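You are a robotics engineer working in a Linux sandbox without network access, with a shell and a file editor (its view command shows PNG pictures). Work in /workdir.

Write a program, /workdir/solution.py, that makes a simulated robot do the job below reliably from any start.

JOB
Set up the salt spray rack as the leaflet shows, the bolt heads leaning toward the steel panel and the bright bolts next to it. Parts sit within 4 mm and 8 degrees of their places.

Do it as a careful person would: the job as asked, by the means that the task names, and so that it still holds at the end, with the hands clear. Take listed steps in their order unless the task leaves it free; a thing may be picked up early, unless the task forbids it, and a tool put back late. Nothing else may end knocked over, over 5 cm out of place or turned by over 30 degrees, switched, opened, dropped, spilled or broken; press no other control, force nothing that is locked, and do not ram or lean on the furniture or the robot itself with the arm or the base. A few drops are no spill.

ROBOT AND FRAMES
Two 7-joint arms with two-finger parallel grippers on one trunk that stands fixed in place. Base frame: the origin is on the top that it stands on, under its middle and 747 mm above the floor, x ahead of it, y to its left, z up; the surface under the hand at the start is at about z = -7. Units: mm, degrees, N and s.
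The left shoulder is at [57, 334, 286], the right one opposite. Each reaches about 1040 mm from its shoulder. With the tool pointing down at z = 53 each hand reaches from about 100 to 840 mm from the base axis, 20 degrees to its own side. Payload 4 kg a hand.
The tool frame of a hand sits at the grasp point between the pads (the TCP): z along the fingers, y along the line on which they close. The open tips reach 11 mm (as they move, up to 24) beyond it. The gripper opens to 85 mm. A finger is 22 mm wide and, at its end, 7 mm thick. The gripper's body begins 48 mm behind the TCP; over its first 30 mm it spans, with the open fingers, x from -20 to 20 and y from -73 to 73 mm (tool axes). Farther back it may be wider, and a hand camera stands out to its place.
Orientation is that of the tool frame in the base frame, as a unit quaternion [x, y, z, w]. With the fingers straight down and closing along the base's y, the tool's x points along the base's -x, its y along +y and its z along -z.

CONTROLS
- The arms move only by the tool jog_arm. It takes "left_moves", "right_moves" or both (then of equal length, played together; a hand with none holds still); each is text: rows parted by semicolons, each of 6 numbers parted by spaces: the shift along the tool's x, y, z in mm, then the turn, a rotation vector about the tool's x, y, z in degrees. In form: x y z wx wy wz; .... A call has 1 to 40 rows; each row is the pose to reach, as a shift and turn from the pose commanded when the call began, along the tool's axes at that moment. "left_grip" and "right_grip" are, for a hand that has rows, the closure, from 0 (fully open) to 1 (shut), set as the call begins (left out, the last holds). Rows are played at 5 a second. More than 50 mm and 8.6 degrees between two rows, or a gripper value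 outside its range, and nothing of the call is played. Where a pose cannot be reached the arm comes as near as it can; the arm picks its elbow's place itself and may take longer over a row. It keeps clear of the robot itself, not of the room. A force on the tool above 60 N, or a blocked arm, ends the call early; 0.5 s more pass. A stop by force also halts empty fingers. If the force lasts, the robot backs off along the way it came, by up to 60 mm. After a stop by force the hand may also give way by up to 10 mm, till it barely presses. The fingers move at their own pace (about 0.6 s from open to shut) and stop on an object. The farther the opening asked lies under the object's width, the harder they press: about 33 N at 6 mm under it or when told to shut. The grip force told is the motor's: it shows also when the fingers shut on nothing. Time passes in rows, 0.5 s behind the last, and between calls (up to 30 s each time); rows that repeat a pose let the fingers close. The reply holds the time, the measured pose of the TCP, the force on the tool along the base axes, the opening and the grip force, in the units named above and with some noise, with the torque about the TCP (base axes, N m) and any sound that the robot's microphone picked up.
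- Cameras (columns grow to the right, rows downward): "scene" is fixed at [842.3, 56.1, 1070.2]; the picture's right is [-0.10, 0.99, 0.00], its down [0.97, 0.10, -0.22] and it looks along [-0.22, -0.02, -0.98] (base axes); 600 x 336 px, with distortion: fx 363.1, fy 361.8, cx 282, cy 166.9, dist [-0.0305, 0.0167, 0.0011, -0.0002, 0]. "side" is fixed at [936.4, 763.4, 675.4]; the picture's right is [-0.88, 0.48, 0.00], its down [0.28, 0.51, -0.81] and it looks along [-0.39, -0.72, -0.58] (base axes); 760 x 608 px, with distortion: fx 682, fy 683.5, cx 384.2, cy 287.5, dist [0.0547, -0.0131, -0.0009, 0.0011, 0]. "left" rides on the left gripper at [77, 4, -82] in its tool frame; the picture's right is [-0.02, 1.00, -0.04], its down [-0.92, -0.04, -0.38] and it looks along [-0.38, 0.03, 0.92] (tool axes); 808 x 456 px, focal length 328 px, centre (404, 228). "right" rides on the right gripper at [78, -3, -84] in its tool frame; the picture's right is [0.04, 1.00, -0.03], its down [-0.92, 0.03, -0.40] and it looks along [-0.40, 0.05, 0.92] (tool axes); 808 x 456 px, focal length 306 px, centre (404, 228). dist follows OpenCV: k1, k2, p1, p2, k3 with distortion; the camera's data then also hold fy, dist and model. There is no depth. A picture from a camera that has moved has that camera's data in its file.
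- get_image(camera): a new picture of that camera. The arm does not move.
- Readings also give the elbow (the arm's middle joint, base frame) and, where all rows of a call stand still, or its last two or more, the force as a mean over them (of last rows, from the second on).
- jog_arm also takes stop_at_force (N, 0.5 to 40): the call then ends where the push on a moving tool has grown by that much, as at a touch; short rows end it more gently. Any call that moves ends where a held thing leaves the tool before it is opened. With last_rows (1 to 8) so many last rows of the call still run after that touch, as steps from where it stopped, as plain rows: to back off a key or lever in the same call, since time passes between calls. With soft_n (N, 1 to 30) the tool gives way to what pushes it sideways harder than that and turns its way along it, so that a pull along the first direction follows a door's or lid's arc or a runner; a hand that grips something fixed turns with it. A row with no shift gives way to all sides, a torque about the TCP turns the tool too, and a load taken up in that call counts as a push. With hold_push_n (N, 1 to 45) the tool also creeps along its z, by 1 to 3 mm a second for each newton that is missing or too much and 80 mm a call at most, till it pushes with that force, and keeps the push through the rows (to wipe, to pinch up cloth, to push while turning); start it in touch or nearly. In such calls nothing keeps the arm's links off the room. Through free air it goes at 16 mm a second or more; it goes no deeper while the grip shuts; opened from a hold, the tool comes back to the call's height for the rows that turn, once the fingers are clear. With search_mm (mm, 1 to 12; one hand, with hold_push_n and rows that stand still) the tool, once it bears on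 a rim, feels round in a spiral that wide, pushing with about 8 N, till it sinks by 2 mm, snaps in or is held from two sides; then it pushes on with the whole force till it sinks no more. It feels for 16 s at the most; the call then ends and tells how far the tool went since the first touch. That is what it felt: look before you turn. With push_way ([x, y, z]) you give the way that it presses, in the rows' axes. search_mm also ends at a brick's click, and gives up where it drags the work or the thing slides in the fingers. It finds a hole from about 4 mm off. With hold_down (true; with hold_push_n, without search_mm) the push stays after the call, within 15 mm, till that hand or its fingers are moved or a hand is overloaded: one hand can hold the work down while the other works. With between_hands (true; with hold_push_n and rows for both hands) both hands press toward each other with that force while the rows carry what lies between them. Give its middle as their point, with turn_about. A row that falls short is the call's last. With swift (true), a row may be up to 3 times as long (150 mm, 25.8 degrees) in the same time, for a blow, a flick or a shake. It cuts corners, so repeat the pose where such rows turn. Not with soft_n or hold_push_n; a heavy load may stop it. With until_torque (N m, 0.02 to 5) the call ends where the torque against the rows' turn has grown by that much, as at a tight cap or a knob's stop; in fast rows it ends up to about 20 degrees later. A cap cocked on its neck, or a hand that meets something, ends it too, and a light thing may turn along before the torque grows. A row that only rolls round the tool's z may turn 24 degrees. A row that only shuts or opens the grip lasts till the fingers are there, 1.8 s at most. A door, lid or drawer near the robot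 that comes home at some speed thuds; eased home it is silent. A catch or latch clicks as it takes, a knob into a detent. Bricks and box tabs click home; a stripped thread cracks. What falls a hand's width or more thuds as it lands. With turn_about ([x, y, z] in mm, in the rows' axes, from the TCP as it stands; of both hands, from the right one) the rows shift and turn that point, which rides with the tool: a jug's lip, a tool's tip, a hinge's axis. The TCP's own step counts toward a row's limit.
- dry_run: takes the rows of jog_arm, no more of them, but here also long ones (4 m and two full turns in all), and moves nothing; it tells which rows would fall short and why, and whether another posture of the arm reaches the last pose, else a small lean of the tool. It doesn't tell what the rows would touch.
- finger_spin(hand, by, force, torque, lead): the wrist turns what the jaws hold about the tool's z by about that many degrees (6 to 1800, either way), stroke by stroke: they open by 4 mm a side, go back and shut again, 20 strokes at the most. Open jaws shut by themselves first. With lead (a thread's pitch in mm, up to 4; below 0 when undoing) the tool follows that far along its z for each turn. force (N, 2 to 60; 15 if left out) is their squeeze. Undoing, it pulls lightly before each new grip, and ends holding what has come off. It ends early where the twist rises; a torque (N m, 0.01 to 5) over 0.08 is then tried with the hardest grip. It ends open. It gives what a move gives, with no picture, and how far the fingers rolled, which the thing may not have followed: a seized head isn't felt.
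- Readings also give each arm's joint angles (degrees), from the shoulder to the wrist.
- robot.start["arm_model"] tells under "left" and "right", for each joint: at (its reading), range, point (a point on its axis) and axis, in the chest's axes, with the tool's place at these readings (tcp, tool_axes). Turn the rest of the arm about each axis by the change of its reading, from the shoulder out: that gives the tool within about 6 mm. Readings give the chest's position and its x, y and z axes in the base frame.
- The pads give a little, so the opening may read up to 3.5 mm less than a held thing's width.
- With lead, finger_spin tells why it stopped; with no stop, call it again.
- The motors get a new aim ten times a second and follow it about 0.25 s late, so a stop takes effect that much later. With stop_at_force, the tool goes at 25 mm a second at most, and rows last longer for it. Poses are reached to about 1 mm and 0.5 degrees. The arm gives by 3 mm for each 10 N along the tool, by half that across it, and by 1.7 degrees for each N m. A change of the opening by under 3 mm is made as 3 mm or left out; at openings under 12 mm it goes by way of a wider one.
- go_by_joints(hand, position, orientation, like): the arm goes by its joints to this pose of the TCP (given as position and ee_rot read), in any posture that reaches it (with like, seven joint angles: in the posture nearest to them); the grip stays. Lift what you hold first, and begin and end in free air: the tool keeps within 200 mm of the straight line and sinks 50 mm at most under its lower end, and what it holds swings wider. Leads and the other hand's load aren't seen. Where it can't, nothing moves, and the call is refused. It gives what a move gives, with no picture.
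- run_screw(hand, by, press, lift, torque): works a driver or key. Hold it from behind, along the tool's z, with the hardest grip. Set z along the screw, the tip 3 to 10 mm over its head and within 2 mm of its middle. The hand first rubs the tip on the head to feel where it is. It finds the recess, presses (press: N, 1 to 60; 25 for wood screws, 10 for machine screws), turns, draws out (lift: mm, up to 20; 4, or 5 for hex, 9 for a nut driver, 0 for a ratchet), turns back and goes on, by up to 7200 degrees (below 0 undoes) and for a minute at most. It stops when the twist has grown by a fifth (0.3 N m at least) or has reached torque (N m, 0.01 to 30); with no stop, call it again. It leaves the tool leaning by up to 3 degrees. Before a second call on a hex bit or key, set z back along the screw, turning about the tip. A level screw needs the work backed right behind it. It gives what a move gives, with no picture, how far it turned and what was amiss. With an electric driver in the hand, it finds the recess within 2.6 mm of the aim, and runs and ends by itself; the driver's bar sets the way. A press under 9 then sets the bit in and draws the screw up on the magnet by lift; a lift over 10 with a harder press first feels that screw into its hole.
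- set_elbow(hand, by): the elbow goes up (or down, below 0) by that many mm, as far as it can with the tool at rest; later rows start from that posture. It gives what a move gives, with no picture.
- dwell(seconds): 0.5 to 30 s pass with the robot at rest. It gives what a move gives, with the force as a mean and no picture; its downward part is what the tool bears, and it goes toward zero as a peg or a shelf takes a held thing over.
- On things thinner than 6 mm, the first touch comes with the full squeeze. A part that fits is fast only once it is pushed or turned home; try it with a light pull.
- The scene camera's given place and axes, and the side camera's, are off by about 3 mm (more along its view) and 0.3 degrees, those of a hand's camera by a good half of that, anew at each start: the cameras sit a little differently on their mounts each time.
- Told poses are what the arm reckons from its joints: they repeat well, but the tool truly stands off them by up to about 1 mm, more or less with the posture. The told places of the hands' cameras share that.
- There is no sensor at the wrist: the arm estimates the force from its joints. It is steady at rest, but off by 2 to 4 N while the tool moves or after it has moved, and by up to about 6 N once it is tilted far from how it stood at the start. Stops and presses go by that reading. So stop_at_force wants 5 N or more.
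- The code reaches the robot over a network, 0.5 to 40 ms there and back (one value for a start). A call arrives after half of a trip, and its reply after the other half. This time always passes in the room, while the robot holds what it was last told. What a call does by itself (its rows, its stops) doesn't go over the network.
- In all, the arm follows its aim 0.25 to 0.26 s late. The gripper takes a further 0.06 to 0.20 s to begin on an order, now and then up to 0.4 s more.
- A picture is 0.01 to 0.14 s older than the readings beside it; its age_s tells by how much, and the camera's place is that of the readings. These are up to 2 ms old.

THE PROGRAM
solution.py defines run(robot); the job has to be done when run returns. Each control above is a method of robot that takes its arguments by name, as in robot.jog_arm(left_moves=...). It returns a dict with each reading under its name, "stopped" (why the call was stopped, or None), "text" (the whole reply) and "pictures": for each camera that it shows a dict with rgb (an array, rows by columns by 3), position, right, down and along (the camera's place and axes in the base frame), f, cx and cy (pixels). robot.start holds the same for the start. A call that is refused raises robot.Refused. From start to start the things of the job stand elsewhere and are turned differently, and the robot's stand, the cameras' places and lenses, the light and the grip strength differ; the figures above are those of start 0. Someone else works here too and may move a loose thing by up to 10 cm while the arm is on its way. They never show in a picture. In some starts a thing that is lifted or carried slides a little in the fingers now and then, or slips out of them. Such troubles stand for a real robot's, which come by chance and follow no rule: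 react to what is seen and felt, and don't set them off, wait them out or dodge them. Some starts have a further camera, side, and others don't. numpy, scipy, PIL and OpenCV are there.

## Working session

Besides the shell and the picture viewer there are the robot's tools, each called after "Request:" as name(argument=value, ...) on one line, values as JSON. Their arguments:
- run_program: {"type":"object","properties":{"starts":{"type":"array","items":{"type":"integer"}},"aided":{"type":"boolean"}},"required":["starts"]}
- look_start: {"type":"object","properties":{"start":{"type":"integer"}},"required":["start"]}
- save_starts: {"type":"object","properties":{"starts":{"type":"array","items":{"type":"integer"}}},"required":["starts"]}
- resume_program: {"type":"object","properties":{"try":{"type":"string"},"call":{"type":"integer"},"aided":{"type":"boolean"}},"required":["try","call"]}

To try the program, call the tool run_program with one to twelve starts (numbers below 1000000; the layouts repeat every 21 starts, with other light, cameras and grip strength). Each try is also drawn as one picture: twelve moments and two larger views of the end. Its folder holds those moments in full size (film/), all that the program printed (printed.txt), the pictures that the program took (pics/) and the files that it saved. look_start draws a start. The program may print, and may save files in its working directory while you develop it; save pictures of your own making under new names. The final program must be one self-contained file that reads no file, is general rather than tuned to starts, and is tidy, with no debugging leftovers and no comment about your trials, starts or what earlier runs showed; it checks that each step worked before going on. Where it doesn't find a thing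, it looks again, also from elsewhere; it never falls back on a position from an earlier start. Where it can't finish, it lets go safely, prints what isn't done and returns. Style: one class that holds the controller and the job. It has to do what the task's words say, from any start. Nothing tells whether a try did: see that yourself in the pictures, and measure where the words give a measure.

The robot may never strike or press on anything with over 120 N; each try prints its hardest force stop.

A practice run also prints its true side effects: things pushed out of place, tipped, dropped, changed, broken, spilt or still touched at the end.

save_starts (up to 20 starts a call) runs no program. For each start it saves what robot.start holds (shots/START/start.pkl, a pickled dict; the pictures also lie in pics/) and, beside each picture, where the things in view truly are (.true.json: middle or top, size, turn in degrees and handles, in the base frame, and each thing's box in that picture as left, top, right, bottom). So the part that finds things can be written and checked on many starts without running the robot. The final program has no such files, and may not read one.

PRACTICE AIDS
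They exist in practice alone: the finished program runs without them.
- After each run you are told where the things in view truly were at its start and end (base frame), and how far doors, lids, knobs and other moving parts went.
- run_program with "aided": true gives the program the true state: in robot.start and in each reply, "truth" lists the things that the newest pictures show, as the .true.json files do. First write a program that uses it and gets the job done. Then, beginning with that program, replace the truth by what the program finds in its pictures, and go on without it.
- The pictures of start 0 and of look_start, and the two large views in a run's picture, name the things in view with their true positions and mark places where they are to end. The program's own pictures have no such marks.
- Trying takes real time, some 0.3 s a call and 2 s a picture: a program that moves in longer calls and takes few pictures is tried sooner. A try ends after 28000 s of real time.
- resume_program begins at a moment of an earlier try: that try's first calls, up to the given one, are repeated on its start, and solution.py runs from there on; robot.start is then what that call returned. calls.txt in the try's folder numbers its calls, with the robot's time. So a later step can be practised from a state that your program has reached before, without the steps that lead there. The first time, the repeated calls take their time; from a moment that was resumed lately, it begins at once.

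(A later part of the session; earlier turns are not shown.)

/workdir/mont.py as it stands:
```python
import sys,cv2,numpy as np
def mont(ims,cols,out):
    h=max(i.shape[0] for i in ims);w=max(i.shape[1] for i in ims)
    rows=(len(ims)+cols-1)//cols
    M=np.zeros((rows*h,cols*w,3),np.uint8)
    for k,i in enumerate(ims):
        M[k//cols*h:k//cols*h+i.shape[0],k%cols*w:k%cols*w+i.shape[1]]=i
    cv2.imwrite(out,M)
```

View /workdir/v/m0.png

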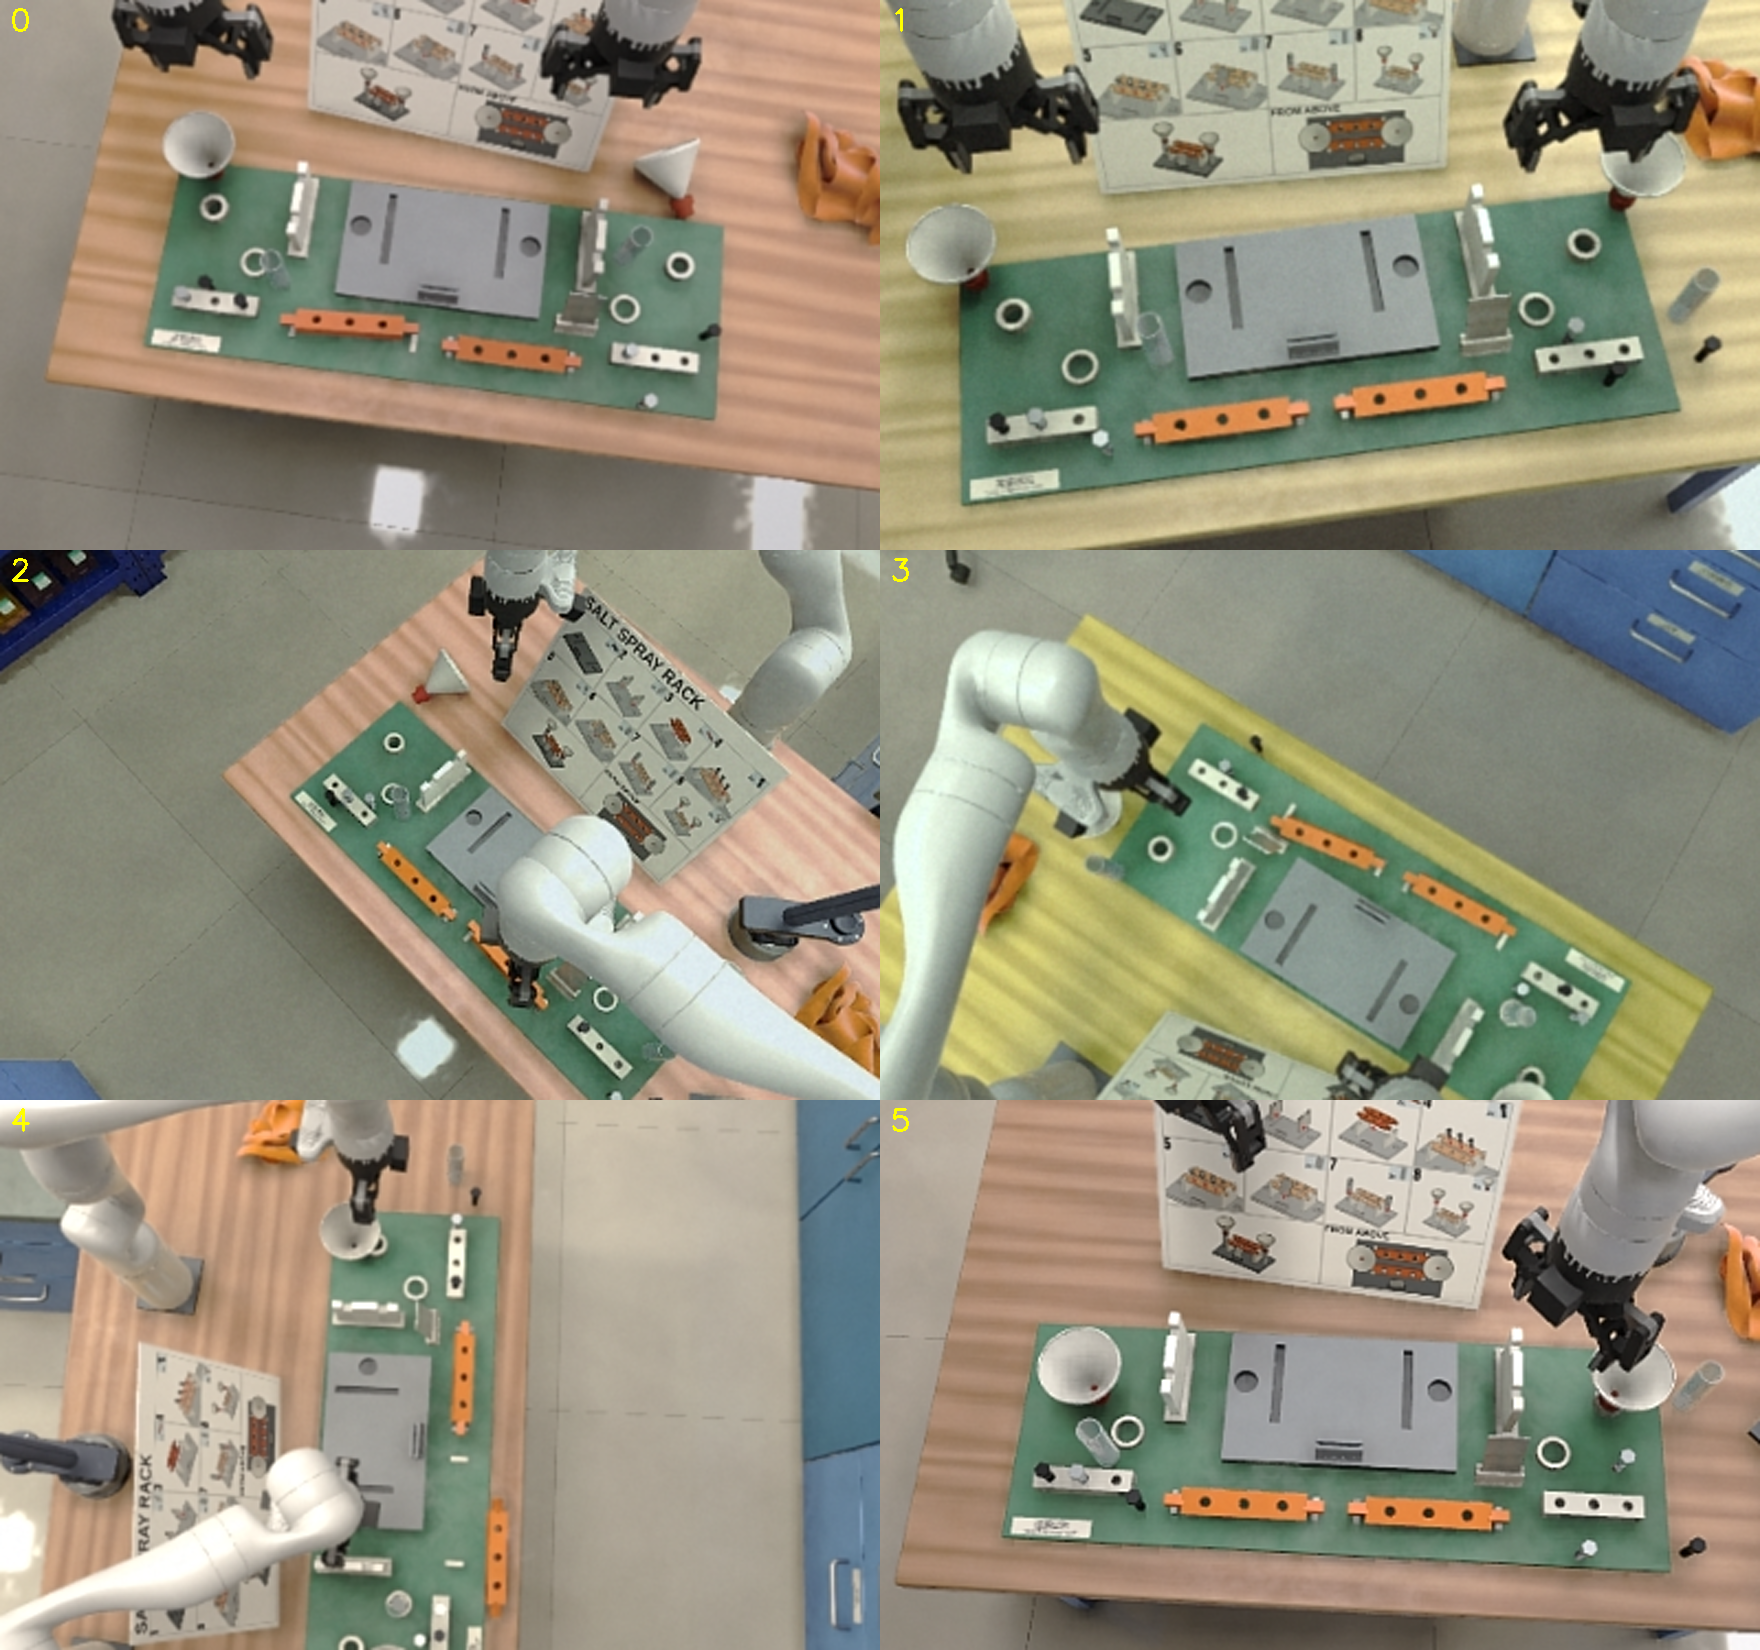

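View /workdir/v/m1.png

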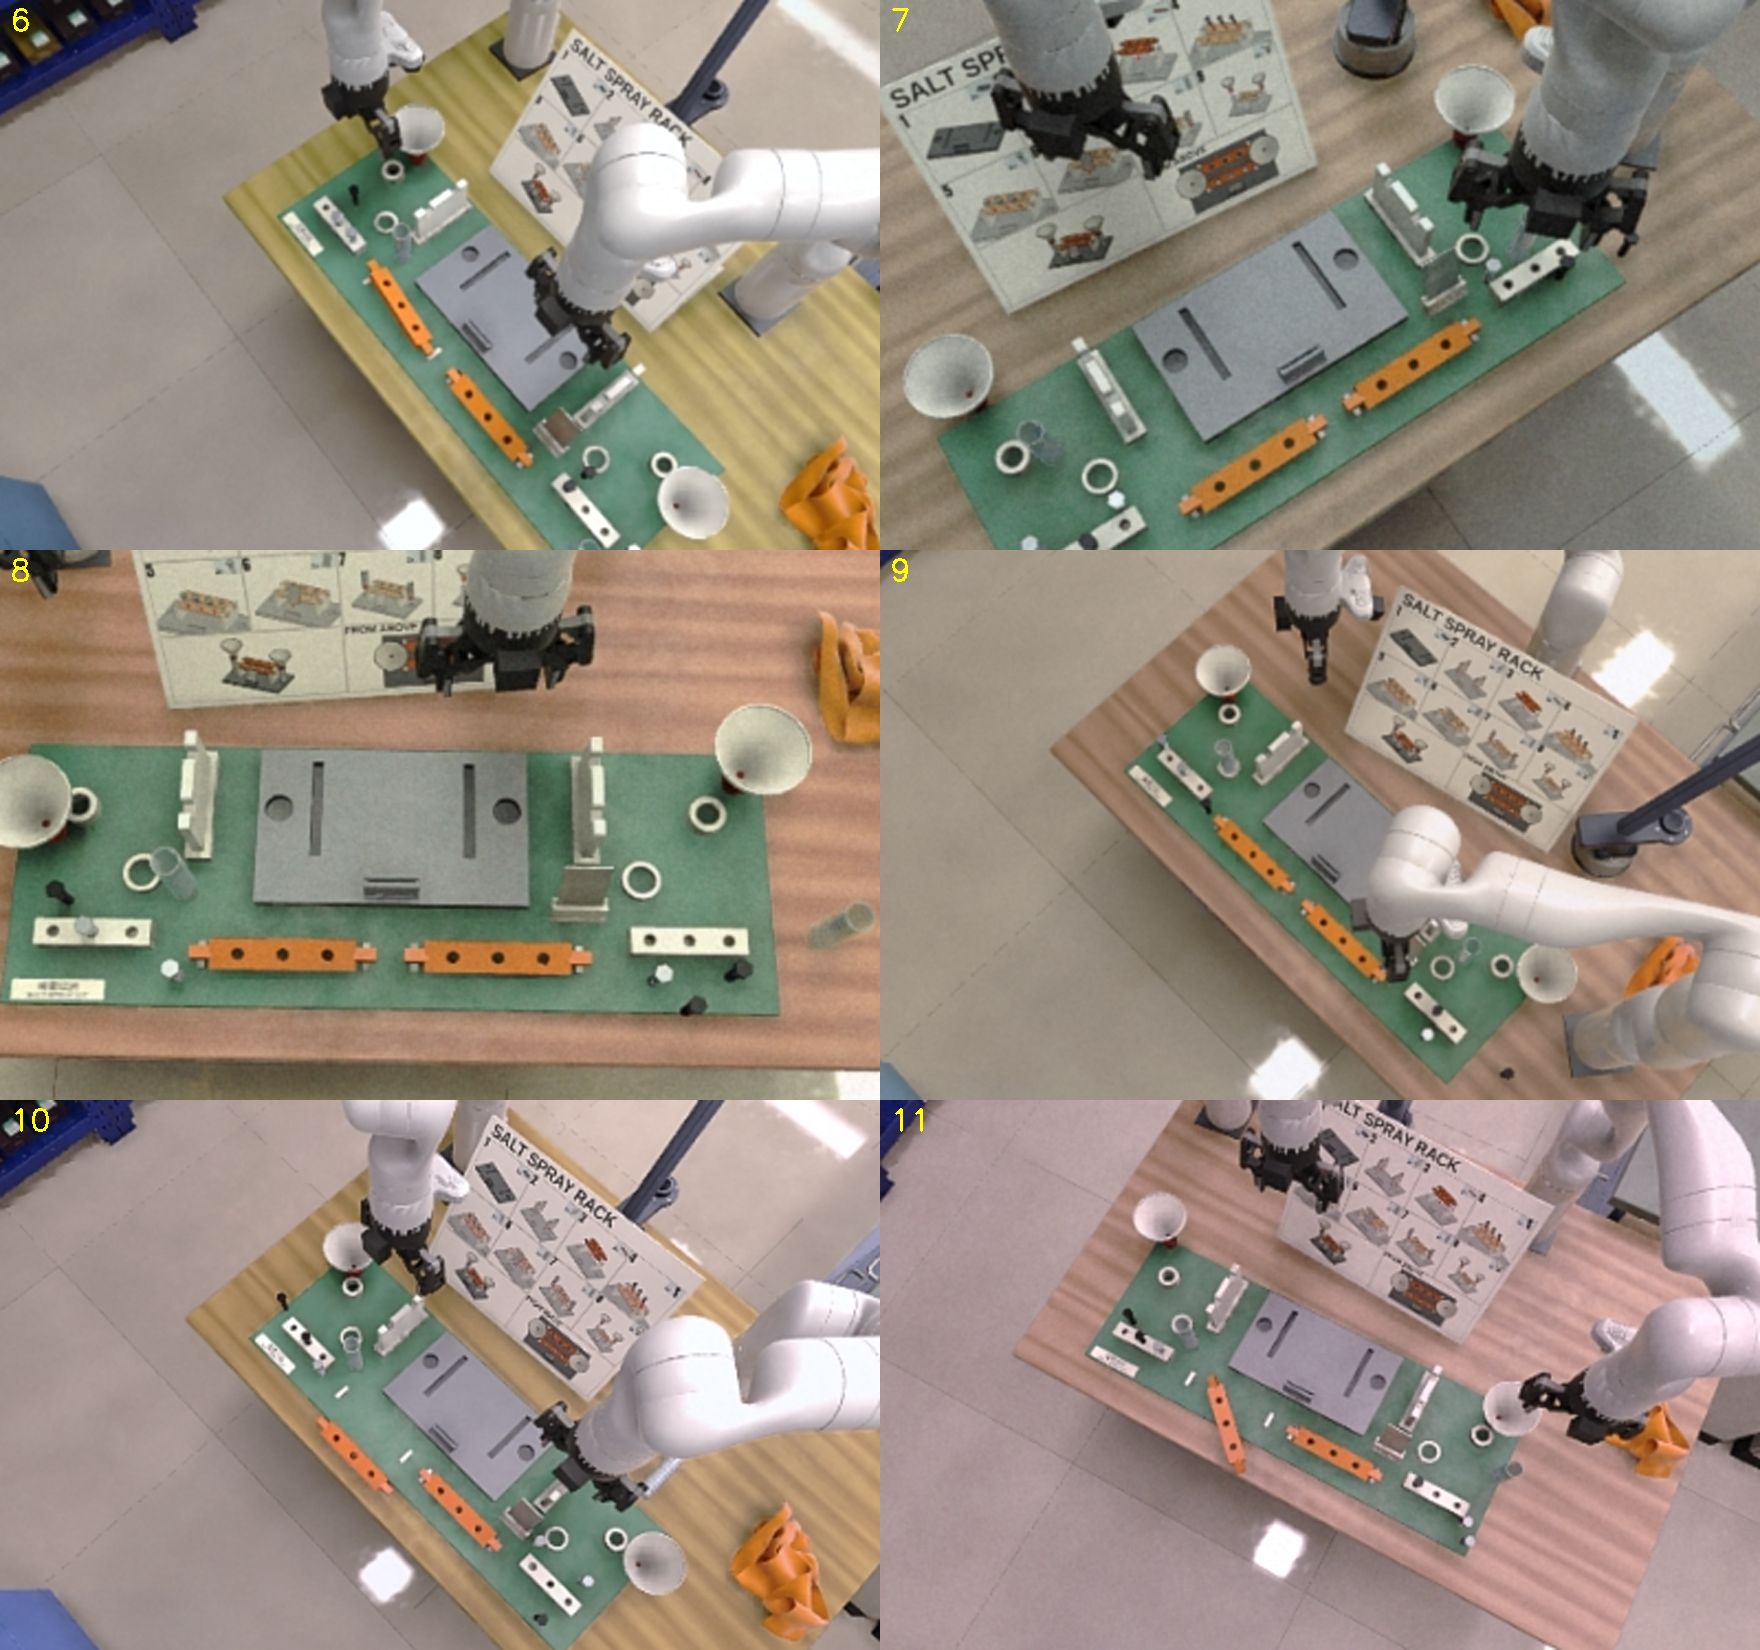

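```bash
cd /workdir; cat > tr.py <<'E'
import json,numpy as np,glob
def truth(s):
    best=None
    for f in glob.glob(f'shots/{s}/pics/*.true.json'):
        t=json.load(open(f))['things']
        if best is None or len(t)>len(best): best=t
    return best
def frame(T):
    P=[np.array(t['centre']) for t in T if 'plate' in t['name']]
    P.sort(key=lambda p:p[1])
    o=(P[0]+P[1])/2; ey=P[1]-P[0]; L=np.linalg.norm(ey); ey/=L
    ex=np.array([ey[1],-ey[0],0])
    return o,ex,ey,L
E
python3 - <<'E'
from tr import *
import collections
sizes=collections.defaultdict(set)
for s in range(40):
    T=truth(s); o,ex,ey,L=frame(T); a=np.degrees(np.arctan2(ex[1],ex[0]))
    out=f'{s} n{len(T)} o{o.round().astype(int).tolist()} a{a:.0f} L{L:.0f}|'
    for key in ['bar','bright','black','tube','funnel','panel','leaflet']:
        out+=' '+key[:2]+':'
        for t in T:
            if key in t['name']:
                d=np.array(t['centre'])-o
                out+=f"({d@ex:.0f},{d@ey:.0f},{d[2]:.0f}"+(f" y{(t['yaw']-a+180)%360-180:.0f}" if key in('bar','leaflet') else '')+(f" T{t['tilt']}" if t['tilt'] else '')+')'
                sizes[key].add(tuple(t['size']))
    if s<28: print(out)
    for t in T:
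        if 'plate' in t['name']: sizes['plate'].add((*t['size'],round(t['yaw']-a),t['tilt']))
print(sizes)
E
```

```text
0 n16 o[469, 76, 45] a-2 L401| ba:(146,-113,-28 y-86)(158,107,-28 y90) br:(139,-337,-17)(201,289,-20)(139,259,-17) bl:(140,-258,-17)(120,-311,-20)(97,367,-20) tu:(93,-219,2)(-2,251,2) fu:(-53,-339,5)(-115,313,-24 T70) pa:(93,191,-3 T20) le:(-245,-5,81 y84)
1 n16 o[399, 52, 46] a2 L405| ba:(160,-108,-28 y90)(160,109,-28 y90) br:(116,287,-19)(141,-302,-17)(174,-235,-19) bl:(171,321,-19)(141,-342,-17)(153,433,-27) tu:(73,-171,3)(97,426,-5) fu:(-50,-373,6)(-51,390,6) pa:(95,194,-3 T20) le:
2 n16 o[416, -66, 51] a52 L402| ba:(160,-108,-28 y90)(151,104,-28 y-94) br:(183,364,-19)(141,-300,-17)(118,-268,-19) bl:(141,260,-17)(164,-321,-19)(142,417,-27) tu:(86,-220,3)(85,366,3) fu:(-134,-360,-24 T70)(-39,358,6) pa:(95,192,-3 T20) le:(-254,-5,81 y85)
3 n16 o[450, 87, 48] a2 L410| ba:(175,-108,-28 y-87)(151,117,-30 y-81 T7) br:(122,-347,-19)(166,311,-19)(112,-250,-19) bl:(143,265,-16)(226,295,-27)(143,-305,-16) tu:(76,-262,3)(-64,379,3) fu:(-45,-327,6)(4,435,-1) pa:(97,195,-2 T20) le:(-253,-35,81 y101)
4 n16 o[438, 102, 45] a5 L421| ba:(236,-186,-43 y-89 T36)(167,113,-29 y90) br:(116,-322,-20)(144,383,-20)(147,-272,-17) bl:(148,272,-17)(147,-314,-17)(175,436,-28) tu:(78,-269,3)(139,484,-5) fu:(71,-376,6)(-30,333,6) pa:(100,201,-3 T20) le:
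5 n16 o[458, -92, 44] a46 L408| ba:(161,-110,-29 y90)(162,108,-29 y90) br:(90,338,-20)(142,-304,-17)(201,288,-20) bl:(167,-235,-20)(142,-344,-17)(189,415,-27) tu:(105,-284,3)(-6,428,-5) fu:(27,-304,5)(5,331,9) pa:(96,194,-3 T20) le:(-236,-28,80 y85)
6 n16 o[419, 100, 45] a4 L426| ba:(162,-126,-30 y-98)(168,113,-30 y89) br:(141,402,-21)(148,-317,-18)(148,-276,-18) bl:(149,275,-18)(110,279,-21)(94,-343,-21) tu:(94,-203,3)(199,354,3) fu:(-50,-343,6)(39,400,6) pa:(101,203,-3 T20) le:
7 n16 o[408, -60, 44] a45 L399| ba:(157,-107,-28 y90)(157,106,-28 y90) br:(109,-348,-19)(116,247,-19)(117,-249,-19) bl:(159,322,-19)(139,-295,-16)(175,408,-26) tu:(19,-287,3)(105,301,3) fu:(-85,-331,-2)(-56,338,6) pa:(93,189,-3 T20) le:(-242,-37,82 y86)
8 n16 o[460, 34, 54] a-6 L429| ba:(170,-115,-30 y90)(170,116,-30 y90) br:(190,283,-20)(150,-319,-17)(193,-227,-20) bl:(111,-354,-20)(222,317,-20)(183,366,-20) tu:(93,-229,3)(136,474,-5) fu:(32,-378,6)(-38,386,6) pa:(101,205,-2 T20) le:
9 n16 o[418, -54, 44] a41 L399| ba:(158,-106,-27 y90)(158,107,-27 y90) br:(129,-361,-19)(178,312,-19)(140,-296,-16) bl:(155,-222,-19)(139,298,-16)(131,446,-26) tu:(74,-254,3)(33,269,3) fu:(-23,-358,6)(-15,380,6) pa:(94,190,-2 T20) le:(-258,27,82 y101)
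10 n16 o[424, 72, 51] a3 L409| ba:(227,-91,-42 y90 T3)(162,109,-29 y90) br:(106,241,-20)(98,340,-20)(164,-250,-20) bl:(144,-304,-17)(197,329,-20)(123,-395,-20) tu:(105,-220,3)(-137,314,-38 T90) fu:(-21,-357,6)(14,383,6) pa:(96,195,-3 T20) le:
11 n16 o[478, 54, 48] a-5 L405| ba:(203,-89,-37 y-134 T21)(160,108,-28 y90) br:(162,363,-19)(189,379,-19)(141,-261,-17) bl:(140,261,-17)(141,-301,-17)(113,-345,-19) tu:(97,-228,3)(56,386,3) fu:(-63,-368,6)(-35,340,6) pa:(95,192,-3 T20) le:(-256,24,81 y85)
12 n16 o[415, -109, 43] a41 L397| ba:(232,-89,-43 y89 T15)(157,107,-28 y89) br:(119,-300,-20)(138,296,-17)(178,-252,-20) bl:(139,256,-17)(120,-385,-20)(107,375,-20) tu:(109,-182,2)(64,467,-5) fu:(42,-322,5)(-30,358,5) pa:(94,190,-3 T20) le:(-227,-18,81 y89)
13 n16 o[460, -72, 44] a45 L410| ba:(179,-98,-32 y-103 T12)(150,111,-28 y89) br:(113,-344,-20)(114,302,-20)(183,309,-20) bl:(144,-306,-17)(189,-277,-20)(205,296,-20) tu:(77,-263,3)(166,457,-38 T90) fu:(-85,-360,-2)(-119,346,-24 T70) pa:(96,195,-3 T20) le:(-241,-4,80 y83)
14 n16 o[469, 56, 52] a-5 L429| ba:(169,-115,-30 y90)(162,107,-30 y-87) br:(133,401,-21)(149,-319,-18)(149,276,-18) bl:(182,-285,-21)(199,320,-21)(122,-384,-21) tu:(79,-274,3)(-70,298,3) fu:(-62,-342,6)(44,389,6) pa:(101,204,-3 T20) le:
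15 n16 o[346, 35, 50] a-41 L400| ba:(215,-166,-39 y87 T1)(159,107,-28 y-90) br:(117,-333,-19)(120,-300,-19)(140,298,-17) bl:(114,248,-19)(119,-232,-19)(177,388,-19) tu:(38,-278,3)(-16,430,-5) fu:(-86,-324,-2)(5,325,9) pa:(94,191,-3 T20) le:(-227,96,81 y95)
16 n16 o[478, -84, 48] a47 L403| ba:(159,-108,-28 y-90)(148,110,-28 y-88) br:(141,300,-17)(185,303,-19)(172,-232,-19) bl:(140,-299,-17)(140,-339,-17)(148,410,-27) tu:(14,-277,3)(61,377,3) fu:(9,-379,6)(-31,423,-2) pa:(94,192,-3 T20) le:(-220,-118,81 y91)
17 n16 o[432, 66, 43] a1 L413| ba:(163,-111,-29 y90)(170,103,-29 y98) br:(144,-349,-17)(144,-309,-17)(173,329,-20) bl:(179,-282,-20)(210,254,-20)(193,401,-20) tu:(112,-228,3)(69,454,-5) fu:(-54,-370,6)(-55,396,6) pa:(98,196,-3 T20) le:
18 n16 o[408, 92, 52] a2 L426| ba:(233,-113,-41 y-103 T29)(168,114,-29 y90) br:(128,-360,-20)(201,415,-20)(184,-290,-20) bl:(173,251,-20)(258,308,-47 T86)(148,-317,-17) tu:(33,-270,3)(125,401,3) fu:(-60,-365,6)(-63,326,6) pa:(100,203,-3 T20) le:
19 n16 o[426, 100, 46] a7 L413| ba:(235,-187,-45 y-93 T15)(164,111,-29 y-90) br:(96,-357,-20)(97,-310,-20)(180,-251,-20) bl:(144,267,-17)(226,305,-27)(228,381,-27) tu:(88,-207,3)(75,380,3) fu:(5,-337,10)(-69,385,6) pa:(98,197,-3 T20) le:
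20 n16 o[428, -38, 49] a43 L423| ba:(234,-93,-41 y-64 T26)(167,113,-30 y90) br:(148,-356,-18)(191,-222,-21)(147,314,-18) bl:(229,276,-28)(148,-314,-18)(174,408,-21) tu:(85,-234,3)(197,344,3) fu:(-43,-350,6)(-62,412,-21 T75) pa:(99,201,-3 T20) le:(-251,5,78 y85)
21 n16 o[469, 76, 45] a-2 L401| ba:(146,-113,-28 y-86)(158,107,-28 y90) br:(139,-337,-17)(201,289,-20)(139,259,-17) bl:(140,-258,-17)(120,-311,-20)(97,367,-20) tu:(93,-219,2)(-2,251,2) fu:(-53,-339,5)(-115,313,-24 T70) pa:(93,191,-3 T20) le:
22 n16 o[399, 52, 46] a2 L405| ba:(160,-108,-28 y90)(160,109,-28 y90) br:(116,287,-19)(141,-302,-17)(174,-235,-19) bl:(171,321,-19)(141,-342,-17)(153,433,-27) tu:(73,-171,3)(97,426,-5) fu:(-50,-373,6)(-51,390,6) pa:(95,194,-3 T20) le:
23 n16 o[416, -66, 51] a52 L402| ba:(160,-108,-28 y90)(151,104,-28 y-94) br:(184,364,-19)(141,-300,-17)(118,-267,-19) bl:(141,260,-17)(163,-322,-19)(142,417,-27) tu:(86,-220,3)(85,366,3) fu:(-134,-360,-24 T70)(-40,357,6) pa:(94,192,-3 T20) le:(-254,-5,81 y85)
24 n16 o[450, 87, 48] a2 L410| ba:(175,-108,-28 y-87)(151,117,-30 y-81 T7) br:(122,-347,-19)(166,311,-19)(112,-250,-19) bl:(143,265,-16)(226,295,-27)(143,-305,-16) tu:(76,-262,3)(-64,379,3) fu:(-45,-327,6)(4,435,-1) pa:(97,195,-2 T20) le:(-253,-35,81 y101)
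25 n16 o[438, 102, 45] a5 L421| ba:(236,-186,-43 y-89 T36)(167,113,-29 y90) br:(116,-322,-20)(144,383,-20)(147,-272,-17) bl:(148,272,-17)(147,-314,-17)(175,436,-28) tu:(78,-269,3)(139,484,-5) fu:(71,-376,6)(-30,333,6) pa:(100,201,-3 T20) le:(-230,-113,79 y94)
26 n16 o[458, -92, 44] a46 L408| ba:(161,-110,-29 y90)(162,108,-29 y90) br:(90,338,-20)(142,-304,-17)(201,288,-20) bl:(167,-235,-20)(142,-344,-17)(189,415,-27) tu:(105,-284,3)(-6,428,-5) fu:(27,-304,5)(5,331,9) pa:(96,194,-3 T20) le:(-236,-28,80 y85)
27 n16 o[419, 100, 45] a4 L426| ba:(162,-126,-30 y-98)(168,113,-30 y89) br:(141,402,-21)(148,-317,-18)(148,-276,-18) bl:(149,275,-18)(110,279,-21)(94,-343,-21) tu:(94,-203,3)(199,354,3) fu:(-50,-343,6)(39,400,6) pa:(101,203,-3 T20) le:
defaultdict(<class 'set'>, {'bar': {(186.0, 32.0, 22.0), (198.0, 35.0, 24.0), (187.0, 33.0, 23.0), (188.0, 33.0, 23.0), (189.0, 33.0, 23.0), (185.0, 32.0, 22.0), (190.0, 33.0, 23.0), (192.0, 34.0, 23.0), (191.0, 33.0, 23.0), (200.0, 35.0, 24.0), (196.0, 34.0, 24.0), (199.0, 35.0, 24.0), (197.0, 34.0, 24.0)}, 'bright': {(18.0, 20.0, 52.0), (17.0, 20.0, 50.0), (18.0, 20.0, 51.0), (17.0, 19.0, 49.0), (17.0, 20.0, 49.0), (18.0, 21.0, 52.0)}, 'black': {(18.0, 20.0, 52.0), (17.0, 20.0, 50.0), (18.0, 20.0, 51.0), (17.0, 19.0, 49.0), (17.0, 20.0, 49.0), (18.0, 21.0, 52.0)}, 'tube': {(28.0, 28.0, 93.0), (30.0, 30.0, 99.0), (29.0, 29.0, 98.0), (28.0, 28.0, 92.0), (28.0, 28.0, 95.0), (30.0, 30.0, 100.0), (29.0, 29.0, 96.0), (28.0, 28.0, 94.0), (29.0, 29.0, 95.0)}, 'funnel': {(94.0, 90.0, 100.0), (96.0, 91.0, 102.0), (93.0, 89.0, 99.0), (98.0, 93.0, 104.0), (94.0, 89.0, 100.0), (99.0, 94.0, 105.0), (98.0, 94.0, 104.0), (95.0, 90.0, 101.0), (95.0, 91.0, 101.0), (100.0, 95.0, 106.0), (93.0, 88.0, 98.0), (92.0, 88.0, 98.0), (94.0, 89.0, 99.0)}, 'panel':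 {(47.0, 1.0, 76.0), (46.0, 1.0, 74.0), (48.0, 1.0, 77.0), (49.0, 1.0, 79.0), (47.0, 1.0, 75.0), (50.0, 1.0, 80.0), (48.0, 1.0, 76.0), (49.0, 1.0, 78.0), (50.0, 1.0, 79.0), (47.0, 1.0, 74.0)}, 'leaflet': {(420.0, 193.0, 265.0)}, 'plate': {(12.0, 109.0, 87.0, 90, 0), (12.0, 108.0, 86.0, 90, 0), (11.0, 103.0, 82.0, 90, 0), (11.0, 102.0, 81.0, 89, 0), (11.0, 104.0, 83.0, 90, 0), (12.0, 110.0, 88.0, 90, 0), (11.0, 103.0, 83.0, 90, 0), (12.0, 106.0, 85.0, 90, 0), (12.0, 109.0, 87.0, 89, 0), (12.0, 108.0, 87.0, 90, 0), (11.0, 102.0, 82.0, 90, 0), (11.0, 105.0, 84.0, 90, 0), (11.0, 102.0, 81.0, 90, 0)}})
```

```bash
cd /workdir; cat > solution.py <<'E'
import numpy as np, time, pickle
from scipy.spatial.transform import Rotation as Rot
def T_(R,p):
    T=np.eye(4);T[:3,:3]=R;T[:3,3]=p;return T
def rz(a): return Rot.from_euler('z',a,degrees=True).as_matrix()
def ry(a): return Rot.from_euler('y',a,degrees=True).as_matrix()
def rx(a): return Rot.from_euler('x',a,degrees=True).as_matrix()
DOWN=np.diag([-1.,1,-1])
class A:
    def __init__(s,r): s.r=r; s.st=r.start; s.log=[]
    def pose(s,h): return T_(Rot.from_quat(s.st[h+'_ee_rot']).as_matrix(),s.st[h+'_position'])
    def go(s,h,T,grip=None,**k):
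        D=np.linalg.inv(s.pose(h))@T
        w=Rot.from_matrix(D[:3,:3]).as_rotvec(degrees=True);d=D[:3,3]
        n=int(max(np.linalg.norm(d)/48,np.linalg.norm(w)/8.3))+1
        rows=';'.join(' '.join('%.2f'%v for v in np.r_[d,w]*(i+1)/n) for i in range(n))
        k[h+'_moves']=rows
        if grip is not None:k[h+'_grip']=grip
        t=time.time()
        s.st=s.r.jog_arm(**k)
        E=np.linalg.inv(s.pose(h))@T
        print(h,n,'t',s.st['t'],'real %.2f'%(time.time()-t),s.st['stopped'],E[:3,3].round(2),Rot.from_matrix(E[:3,:3]).as_rotvec(degrees=True).round(2),s.st[h+'_joint angles'],s.st[h+'_ft_force'],s.st[h+'_grip_width'],list(s.st.get('pictures',{})))
    def pic(s,h):
        t=time.time()
        o=s.r.get_image(camera=h)
        print('pic real %.2f'%(time.time()-t),o.get('t'),o.get(h+'_position'),s.st[h+'_position'])
        s.log.append(o)
        return o
def run(robot):
    a=A(robot)
    print(robot.start['truth'][:2])
    P=sorted([np.array(t['centre']) for t in robot.start['truth'] if 'plate' in t['name']],key=lambda p:p[1])
    o=(P[0]+P[1])/2;o[2]=0; e=P[1]-P[0]; yaw=np.degrees(np.arctan2(-e[0],e[1]))
    M=T_(rz(yaw),o)
    def view(h,target,dist,yw,pitch):
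        R=M[:3,:3]@rz(yw)@DOWN@ry(pitch)
        cam=np.array([77,0,-83.]); al=np.array([-.39,0,.92])
        p=(M@np.r_[target,1])[:3]-R@(cam+dist*al)
        a.go(h,T_(R,p)); return a.pic(h)
    o=view('right',[20,0,20],330,0,15); print(o['text']); print({k:v for k,v in o['pictures']['right'].items() if k!='rgb'}); print(a.st['text'])
    view('right',[20,-60,20],220,0,15)
    view('right',[20,-60,20],220,90,15)
    view('right',[0,-200,50],190,90,-10)
    view('right',[0,-200,60],150,90,-35)
    view('right',[160,-110,20],260,90,0)
    view('right',[160,-180,20],170,90,-30)
    view('right',[160,-110,20],200,0,20)
    view('right',[140,-280,20],220,0,15)
    view('right',[0,-330,50],220,0,15)
    view('right',[-50,-373,50],220,90,-30)
    view('right',[0,-400,50],330,0,15)
    view('left',[20,60,20],330,0,15)
    view('left',[20,60,20],220,0,15)
    view('left',[20,60,20],260,-90,15)
    view('left',[95,0,30],160,-90,-20)
    view('left',[95,200,40],260,-90,0)
    view('left',[95,200,40],170,-90,-30)
    view('left',[160,170,20],190,-90,-30)
    view('left',[0,200,60],170,-90,-25)
    view('left',[130,350,20],260,0,15)
    for g in (.25,.5,.75,1):
        a.go('left',a.pose('left'),grip=g); a.pic('left')
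    print(robot.dry_run(left_moves='0 0 0 0 0 180;0 0 0 0 0 -180'))
    pickle.dump(a.log,open('log.pkl','wb'))
E
```

```text
(no output)
```

Request:
run_program(starts=[1], aided=true)

```text
start 1: the program ran to its end; ended at 42 s after 51 calls; force stops 0; side effects: none; picture: runs/003_start1/film.png
truly, at the start (base frame, mm): notched side plate middle [405.0, -150.0, 46.0], turned 92.0 degrees; sloping specimen bar middle [562.0, -51.0, 18.0], turned 92.0 degrees; bright specimen bolt middle [506.0, 343.0, 27.0], turned 62.0 degrees; bright specimen bolt middle [549.0, -245.0, 29.0], turned 49.0 degrees; bright specimen bolt middle [580.0, -177.0, 27.0], turned 28.0 degrees; fog measuring tube middle [477.0, -116.0, 49.0], turned 13.0 degrees; fog funnel middle [360.0, -322.0, 52.0], turned -127.0 degrees; notched side plate middle [393.0, 255.0, 46.0], turned 92.0 degrees; sloping specimen bar middle [556.0, 166.0, 18.0], turned 92.0 degrees; black specimen bolt middle [560.0, 378.0, 27.0], turned 169.0 degrees; black specimen bolt middle [550.0, -285.0, 29.0], turned -162.0 degrees; black specimen bolt middle [539.0, 490.0, 19.0], turned 142.0 degrees; fog measuring tube middle [483.0, 481.0, 41.0], turned 42.0 degrees; fog funnel middle [336.0, 441.0, 52.0], turned -153.0 degrees; steel reference panel middle [488.0, 249.0, 43.0], turned 92.0 degrees; spray rack base middle [421.0, 53.0, 21.0], turned 92.0 degrees
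truly, at the end (base frame, mm): notched side plate middle [405.0, -150.0, 46.0], turned 92.0 degrees; sloping specimen bar middle [562.0, -51.0, 18.0], turned 92.0 degrees; bright specimen bolt middle [506.0, 343.0, 27.0], turned 62.0 degrees; bright specimen bolt middle [549.0, -245.0, 29.0], turned 49.0 degrees; bright specimen bolt middle [580.0, -177.0, 27.0], turned 28.0 degrees; fog measuring tube middle [477.0, -116.0, 49.0], turned 13.0 degrees; fog funnel middle [360.0, -322.0, 52.0], turned -127.0 degrees; notched side plate middle [393.0, 255.0, 46.0], turned 92.0 degrees; sloping specimen bar middle [556.0, 166.0, 18.0], turned 92.0 degrees; black specimen bolt middle [560.0, 378.0, 27.0], turned 169.0 degrees; black specimen bolt middle [550.0, -285.0, 29.0], turned -162.0 degrees; black specimen bolt middle [539.0, 490.0, 19.0], turned 142.0 degrees; fog measuring tube middle [483.0, 481.0, 41.0], turned 42.0 degrees; fog funnel middle [336.0, 441.0, 52.0], turned -153.0 degrees; steel reference panel middle [488.0, 249.0, 43.0], turned 92.0 degrees; salt spray kit board middle [469.0, 55.0, 9.0], turned 92.0 degrees
hort': 'row 1, 2 (row 1: joint 6, 7 at its end (1 is at the shoulder); short by 1.0 mm and 142.0 degrees; another posture of the arm reaches the last pose)', 'truth': [{'name': 'notched side plate', 'centre': [405.0, -150.0, 46.0], 'size': [11.0, 104.0, 83.0], 'yaw': 92.0, 'tilt': 0, 'foot_top_z': [5.0, 88.0]}, {'name': 'sloping specimen bar', 'centre': [562.0, -51.0, 18.0], 'size': [189.0, 33.0, 23.0], 'yaw': 92.0, 'tilt': 0, 'foot_top_z': [6.0, 29.0]}, {'name': 'bright specimen bolt', 'centre': [506.0, 343.0, 27.0], 'size': [17.0, 20.0, 50.0], 'yaw': 62.0, 'tilt': 0, 'foot_top_z': [2.0, 51.0]}, {'name': 'bright specimen bolt', 'centre': [549.0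, -245.0, 29.0], 'size': [17.0, 20.0, 50.0], 'yaw': 49.0, 'tilt': 0, 'foot_top_z': [5.0, 54.0]}, {'name': 'bright specimen bolt', 'centre': [580.0, -177.0, 27.0], 'size': [17.0, 20.0, 50.0], 'yaw': 28.0, 'tilt': 0, 'foot_top_z': [2.0, 51.0]}, {'name': 'fog measuring tube', 'centre': [477.0, -116.0, 49.0], 'size': [28.0, 28.0, 94.0], 'yaw': 13.0, 'tilt': 0, 'foot_top_z': [2.0, 96.0]}, {'name': 'fog funnel', 'centre': [360.0, -322.0, 52.0], 'size': [94.0, 90.0, 100.0], 'yaw': -127.0, 'tilt': 0, 'foot_top_z': [2.0, 102.0]}, {'name': 'notched side plate', 'centre': [393.0, 255.0, 46.0], 'size': [11.0, 104.0, 83.0], 'yaw': 92.0, 'tilt': 0, 'foot_top_z': [5.0, 88.0]}, {'name': 'sloping specimen bar', 'centre': [556.0, 166.0, 18.0], 'size': [189.0, 33.0, 23.0], 'yaw': 92.0, 'tilt': 0, 'foot_top_z': [6.0, 29.0]}, {'name': 'black specimen bolt', 'centre': [560.0, 378.0, 27.0], 'size': [17.0, 20.0, 50.0], 'yaw': 169.0, 'tilt': 0, 'foot_top_z': [2.0, 51.0]}, {'name': 'black specimen bolt', 'centre': [550.0, -285.0, 29.0], 'size': [17.0, 20.0, 50.0], 'yaw': -162.0, 'tilt': 0, 'foot_top_z': [5.0, 54.0]}, {'name': 'black specimen bolt', 'centre': [539.0, 490.0, 19.0], 'size': [17.0, 20.0, 50.0], 'yaw': 142.0, 'tilt': 0, 'foot_top_z': [-6.0, 44.0]}, {'name': 'fog measuring tube', 'centre': [483.0, 481.0, 41.0], 'size': [28.0, 28.0, 94.0], 'yaw': 42.0, 'tilt': 0, 'foot_top_z': [-6.0, 89.0]}, {'name': 'fog funnel', 'centre': [336.0, 441.0, 52.0], 'size': [94.0, 90.0, 100.0], 'yaw': -153.0, 'tilt': 0, 'foot_top_z': [2.0, 102.0]}, {'name': 'steel reference panel', 'centre': [488.0, 249.0, 43.0], 'size': [47.0, 1.0, 75.0], 'yaw': 92.0, 'tilt': 20, 'foot_top_z': [8.0, 79.0]}, {'name': 'salt spray kit board', 'centre': [469.0, 55.0, 9.0], 'size': [792.0, 283.0, 30.0], 'yaw': 92.0, 'tilt': 0,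 'foot_top_z': [-6.0, 24.0]}], 'pictures': {}}
```

```bash
cd /workdir; ls runs/003_start1 runs/003_start1/pics | head -40 | tr '\n' ' '; cut -c1-260 runs/003_start1/printed.txt | grep -v 'pic real' | head -80; grep 'pic real' runs/003_start1/printed.txt | head -8
```

```text
runs/003_start1: calls.txt film film.png log.pkl pics printed.txt solution.py  runs/003_start1/pics: 000_left.json 000_left.png 000_right.json 000_right.png 000_scene.json 000_scene.png 000_side.json 000_side.png 002_right.json 002_right.png 004_right.json 004_right.png 007_right.json 007_right.png 009_right.json 009_right.png 011_right.json 011_right.png 013_right.json 013_right.png 015_right.json 015_right.png 018_right.json 018_right.png 020_right.json 020_right.png 022_right.json 022_right.png 025_right.json 025_right.png [{'name': 'notched side plate', 'centre': [405.0, -150.0, 46.0], 'size': [11.0, 104.0, 83.0], 'yaw': 92.0, 'tilt': 0, 'foot_top_z': [5.0, 88.0]}, {'name': 'sloping specimen bar', 'centre': [562.0, -51.0, 18.0], 'size': [189.0, 33.0, 23.0], 'yaw': 92.0, 'tilt':
right 6 t 1.8 real 1.44 None [-0.38 -0.31 -0.27] [-0.1   0.05 -0.21] [22.4, 49.0, -46.5, 56.8, 20.6, 93.8, 121.7] [-0.2, -1.4, 1.3] 85.2 []
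taken
{'position': array([368. ,  51.9, 351.3]), 'right': array([-3.400e-02,  9.995e-01,  7.000e-04]), 'down': array([0.9931, 0.0336, 0.1121]), 'along': array([ 0.112 ,  0.0045, -0.9937]), 'f': 296.5, 'cx': 404.0, 'cy': 228.0, 'age_s': 0.02}
t: 1.8
left_position: [459.5, 289.8, 330.0]
left_ee_rot: [0.0, 1.0, 0.0, 0.0]
left_ft_force: [-0.2, -0.2, 0.6]
left_torque: [0.02, 0.04, 0.08]
left_grip_width: 85.2
left_grip_force: 0.0
left_joint angles: [-41.8, 29.8, -76.7, 86.1, 29.0, 86.9, 145.3]
left_elbow: [204.9, 473.9, 654.0]
right_position: [425.7, 53.6, 246.3]
right_ee_rot: [-0.013, 0.991, -0.003, -0.13]
right_ft_force: [-0.2, -1.4, 1.3]
right_torque: [0.07, -0.11, -0.18]
right_grip_width: 85.2
right_grip_force: 0.1
right_joint angles: [22.4, 49.0, -46.5, 56.8, 20.6, 93.8, 121.7]
right_elbow: [354.0, -217.2, 566.1]
right joints allow a turn about the tool's z of: [330.0, -70.0]
chest position: [0.2, 0.1, 285.8]
chest axes: [[1.0, 0.0001, 0.0], [-0.0001, 1.0, 0.0], [0.0, 0.0, 1.0]]
right 3 t 2.9 real 0.98 None [ 0.16 -0.11  0.34] [ 0.3  -0.06  0.31] [12.9, 52.1, -45.4, 74.1, 23.7, 76.7, 125.8] [0.1, -0.7, 1.2] 85.2 []
right 11 t 5.9 real 2.43 None [-0.3  -0.01 -0.09] [ 0.33 -0.19 -0.18] [18.5, 77.4, -95.7, 75.8, 77.6, 113.6, 175.4] [-0.3, 0.6, -1.5] 85.2 []
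right 4 t 7.4 real 1.38 None [-0.34  0.88  0.05] [-0.29  0.22  0.28] [-22.3, 85.9, -116.6, 114.9, 75.3, 101.9, 175.6] [0.1, -0.3, 1.6] 85.2 []
right 3 t 8.5 real 0.91 None [ 6.89 -1.83  9.91] [ -0.14 -11.43  -0.09] [-19.1, 107.5, -139.2, 120.5, 83.2, 117.2, 175.5] [0.2, -1.8, 1.6] 85.2 []
right 4 t 9.2 real 0.63 None [ -87.02 -152.61  -14.4 ] [ 0.   22.02 -0.53] [-17.7, 105.9, -138.0, 118.2, 84.0, 117.5, 175.4] [-0.1, -1.2, 0.5] 85.2 []
right 4 t 10.0 real 0.58 None [  12.97 -151.98   39.25] [-0.26 -7.9  -0.65] [-17.8, 105.9, -138.0, 118.1, 84.1, 117.4, 175.6] [-0.1, -1.4, 0.7] 85.2 []
right 12 t 13.1 real 2.47 None [-0.23  0.89  0.92] [-0.04  0.19 -0.08] [11.9, 79.4, -83.0, 29.1, 65.4, 110.8, 137.5] [-0.3, -0.1, 0.9] 85.2 []
right 4 t 14.5 real 1.08 None [-0.13  0.53 -0.45] [ 0.58  0.06 -0.12] [-16.8, 72.4, -83.9, 64.9, 60.3, 102.0, 132.7] [0.0, -0.3, 0.9] 85.2 []
right 4 t 16.6 real 1.62 None [ 0.65 -1.06  0.9 ] [-0.34 -0.07 -0.12] [-33.9, 65.3, -91.5, 96.0, 52.2, 96.5, 118.8] [-0.3, -0.2, 0.1] 85.2 []
right 12 t 19.3 real 2.10 None [32.62  5.95 -5.34] [ -3.26  -8.79 -22.66] [-52.0, 101.2, -138.3, 118.9, 66.8, 117.3, 175.2] [1.1, -1.4, 1.7] 85.2 []
right 9 t 22.4 real 2.40 None [-0.83 -0.34 -0.71] [-0.02 -0.17  0.15] [-45.2, 52.2, -93.7, 88.5, 41.4, 104.6, 134.3] [0.0, -0.9, 0.4] 85.2 []
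left 5 t 24.6 real 1.67 None [ 0.69 -0.39  1.46] [0.1  0.05 0.05] [-8.0, 43.1, -64.5, 80.8, 26.1, 88.0, 122.9] [0.9, -0.4, -1.1] 85.2 []
left 3 t 25.8 real 0.90 None [-1.3   0.79 -0.67] [ 0.12 -0.06 -0.06] [-6.2, 51.5, -58.8, 87.9, 32.6, 75.0, 121.4] [0.5, -1.3, 0.1] 85.2 []
left 11 t 29.3 real 2.61 None [-0.4 -0.9 -0.3] [-0.1   0.21 -0.08] [1.5, 64.9, -90.6, 90.9, 63.7, 104.9, 175.6] [-0.2, -0.6, -0.6] 85.2 []
left 5 t 30.7 real 1.08 None [-9.29 27.19 29.97] [  0.03 -12.3    0.33] [-3.4, 96.4, -124.7, 98.7, 92.4, 117.4, 175.6] [0.4, -1.0, -0.9] 85.2 []
left 5 t 31.5 real 0.59 None [180.56  29.16 -92.21] [0.3  7.22 0.82] [-4.7, 95.8, -124.6, 99.4, 91.4, 117.9, 175.3] [-0.1, -1.0, -1.3] 85.2 []
left 5 t 32.2 real 0.60 None [189.86  29.13  -6.91] [-1.000e-02 -2.238e+01  1.020e+00] [-5.6, 96.0, -124.9, 99.5, 90.9, 117.7, 175.6] [-0.4, -1.3, -0.4] 85.2 []
left 5 t 32.9 real 0.62 None [174.83  93.38   2.95] [-1.000e-02 -2.238e+01  1.020e+00] [-5.7, 96.0, -124.9, 99.6, 90.9, 117.8, 175.7] [-0.5, -1.2, -0.5] 85.2 []
left 5 t 34.3 real 1.08 None [ 69.88 -23.74 -25.03] [ 0.49 -6.69  0.83] [-24.1, 103.1, -135.0, 118.4, 81.7, 117.3, 175.5] [0.2, -1.3, -1.5] 85.2 []
left 12 t 37.2 real 2.21 None [-0.19 -0.31  0.99] [ 0.22 -0.28  0.07] [-38.5, 66.5, -84.1, 71.5, 57.4, 104.9, 144.8] [-0.1, -0.7, 0.1] 85.2 []
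left 1 t 38.4 real 0.88 None [-0.02  0.2  -0.32] [ 0.13  0.12 -0.1 ] [-38.5, 66.5, -84.1, 71.6, 57.5, 104.9, 144.8] [-0.2, -1.6, -0.3] 64.3 []
left 1 t 39.3 real 0.68 None [-0.1  -0.   -0.03] [-0.  0.  0.] [-38.5, 66.5, -84.1, 71.6, 57.5, 104.9, 144.8] [-0.1, -1.6, -0.3] 42.4 []
left 1 t 40.4 real 0.88 None [ 0.03  0.   -0.1 ] [ 0.   -0.11 -0.  ] [-38.5, 66.5, -84.1, 71.6, 57.5, 104.9, 144.8] [-0.1, -1.6, -0.4] 21.1 []
left 1 t 41.6 real 0.93 None [-0.  0.  0.] [ 0. -0. -0.] [-38.5, 66.5, -84.1, 71.6, 57.5, 104.9, 144.8] [-0.2, -1.6, -0.4] 0.0 []
{'stopped': None, 'text': 'left hand would fall short: row 1, 2 (row 1: joint 6, 7 at its end (1 is at the shoulder); short by 1.0 mm and 142.0 degrees; another posture of the arm reaches the last pose)', 'left hand would fall short': 'row 1, 2 (row 1: joint 6
pic real 0.57 None None [425.7, 53.6, 246.3]
pic real 0.50 None None [443.4, -6.1, 137.9]
pic real 0.64 None None [420.1, 15.2, 137.6]
pic real 0.51 None None [406.2, -160.8, 140.9]
pic real 0.61 None None [403.5, -161.5, 127.5]
pic real 0.44 None None [411.8, -155.5, 130.5]
pic real 0.44 None None [413.2, -155.5, 130.3]
pic real 0.66 None None [595.9, -52.6, 116.2]
```

```bash
cd /workdir; cat > show.py <<'E'
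import sys,glob,cv2,os
from mont import mont
# show.py run scale cols out n1 n2 ...
run,sc,cols,out=sys.argv[1],float(sys.argv[2]),int(sys.argv[3]),sys.argv[4]
d=glob.glob(f'runs/{int(run):03d}_*')[0]
fs=sorted(glob.glob(d+'/pics/*.png'))
if len(sys.argv)>5:
    want=[int(a) for a in sys.argv[5:]]
    fs=[f for w in want for f in fs if int(os.path.basename(f).split('_')[0])==w]
ims=[]
for f in fs:
    im=cv2.imread(f); im=cv2.resize(im,None,fx=sc,fy=sc,interpolation=cv2.INTER_AREA if sc<1 else cv2.INTER_CUBIC)
    cv2.putText(im,os.path.basename(f)[:-4],(5,18),0,.6,(0,255,255),2); ims.append(im)
mont(ims,cols,'v/'+out+'.png')
E
ls runs/003_start1/pics/*.png | xargs -n1 basename | tr '\n' ' '; python3 show.py 3 1 2 a 2 4 7 9 11 18 20 22
```

```text
000_left.png 000_right.png 000_scene.png 000_side.png 002_right.png 004_right.png 007_right.png 009_right.png 011_right.png 013_right.png 015_right.png 018_right.png 020_right.png 022_right.png 025_right.png 027_right.png 030_left.png 032_left.png 034_left.png 037_left.png 039_left.png 041_left.png 043_left.png 045_left.png 048_left.png 050_left.png 052_left.png 054_left.png 056_left.png 
```

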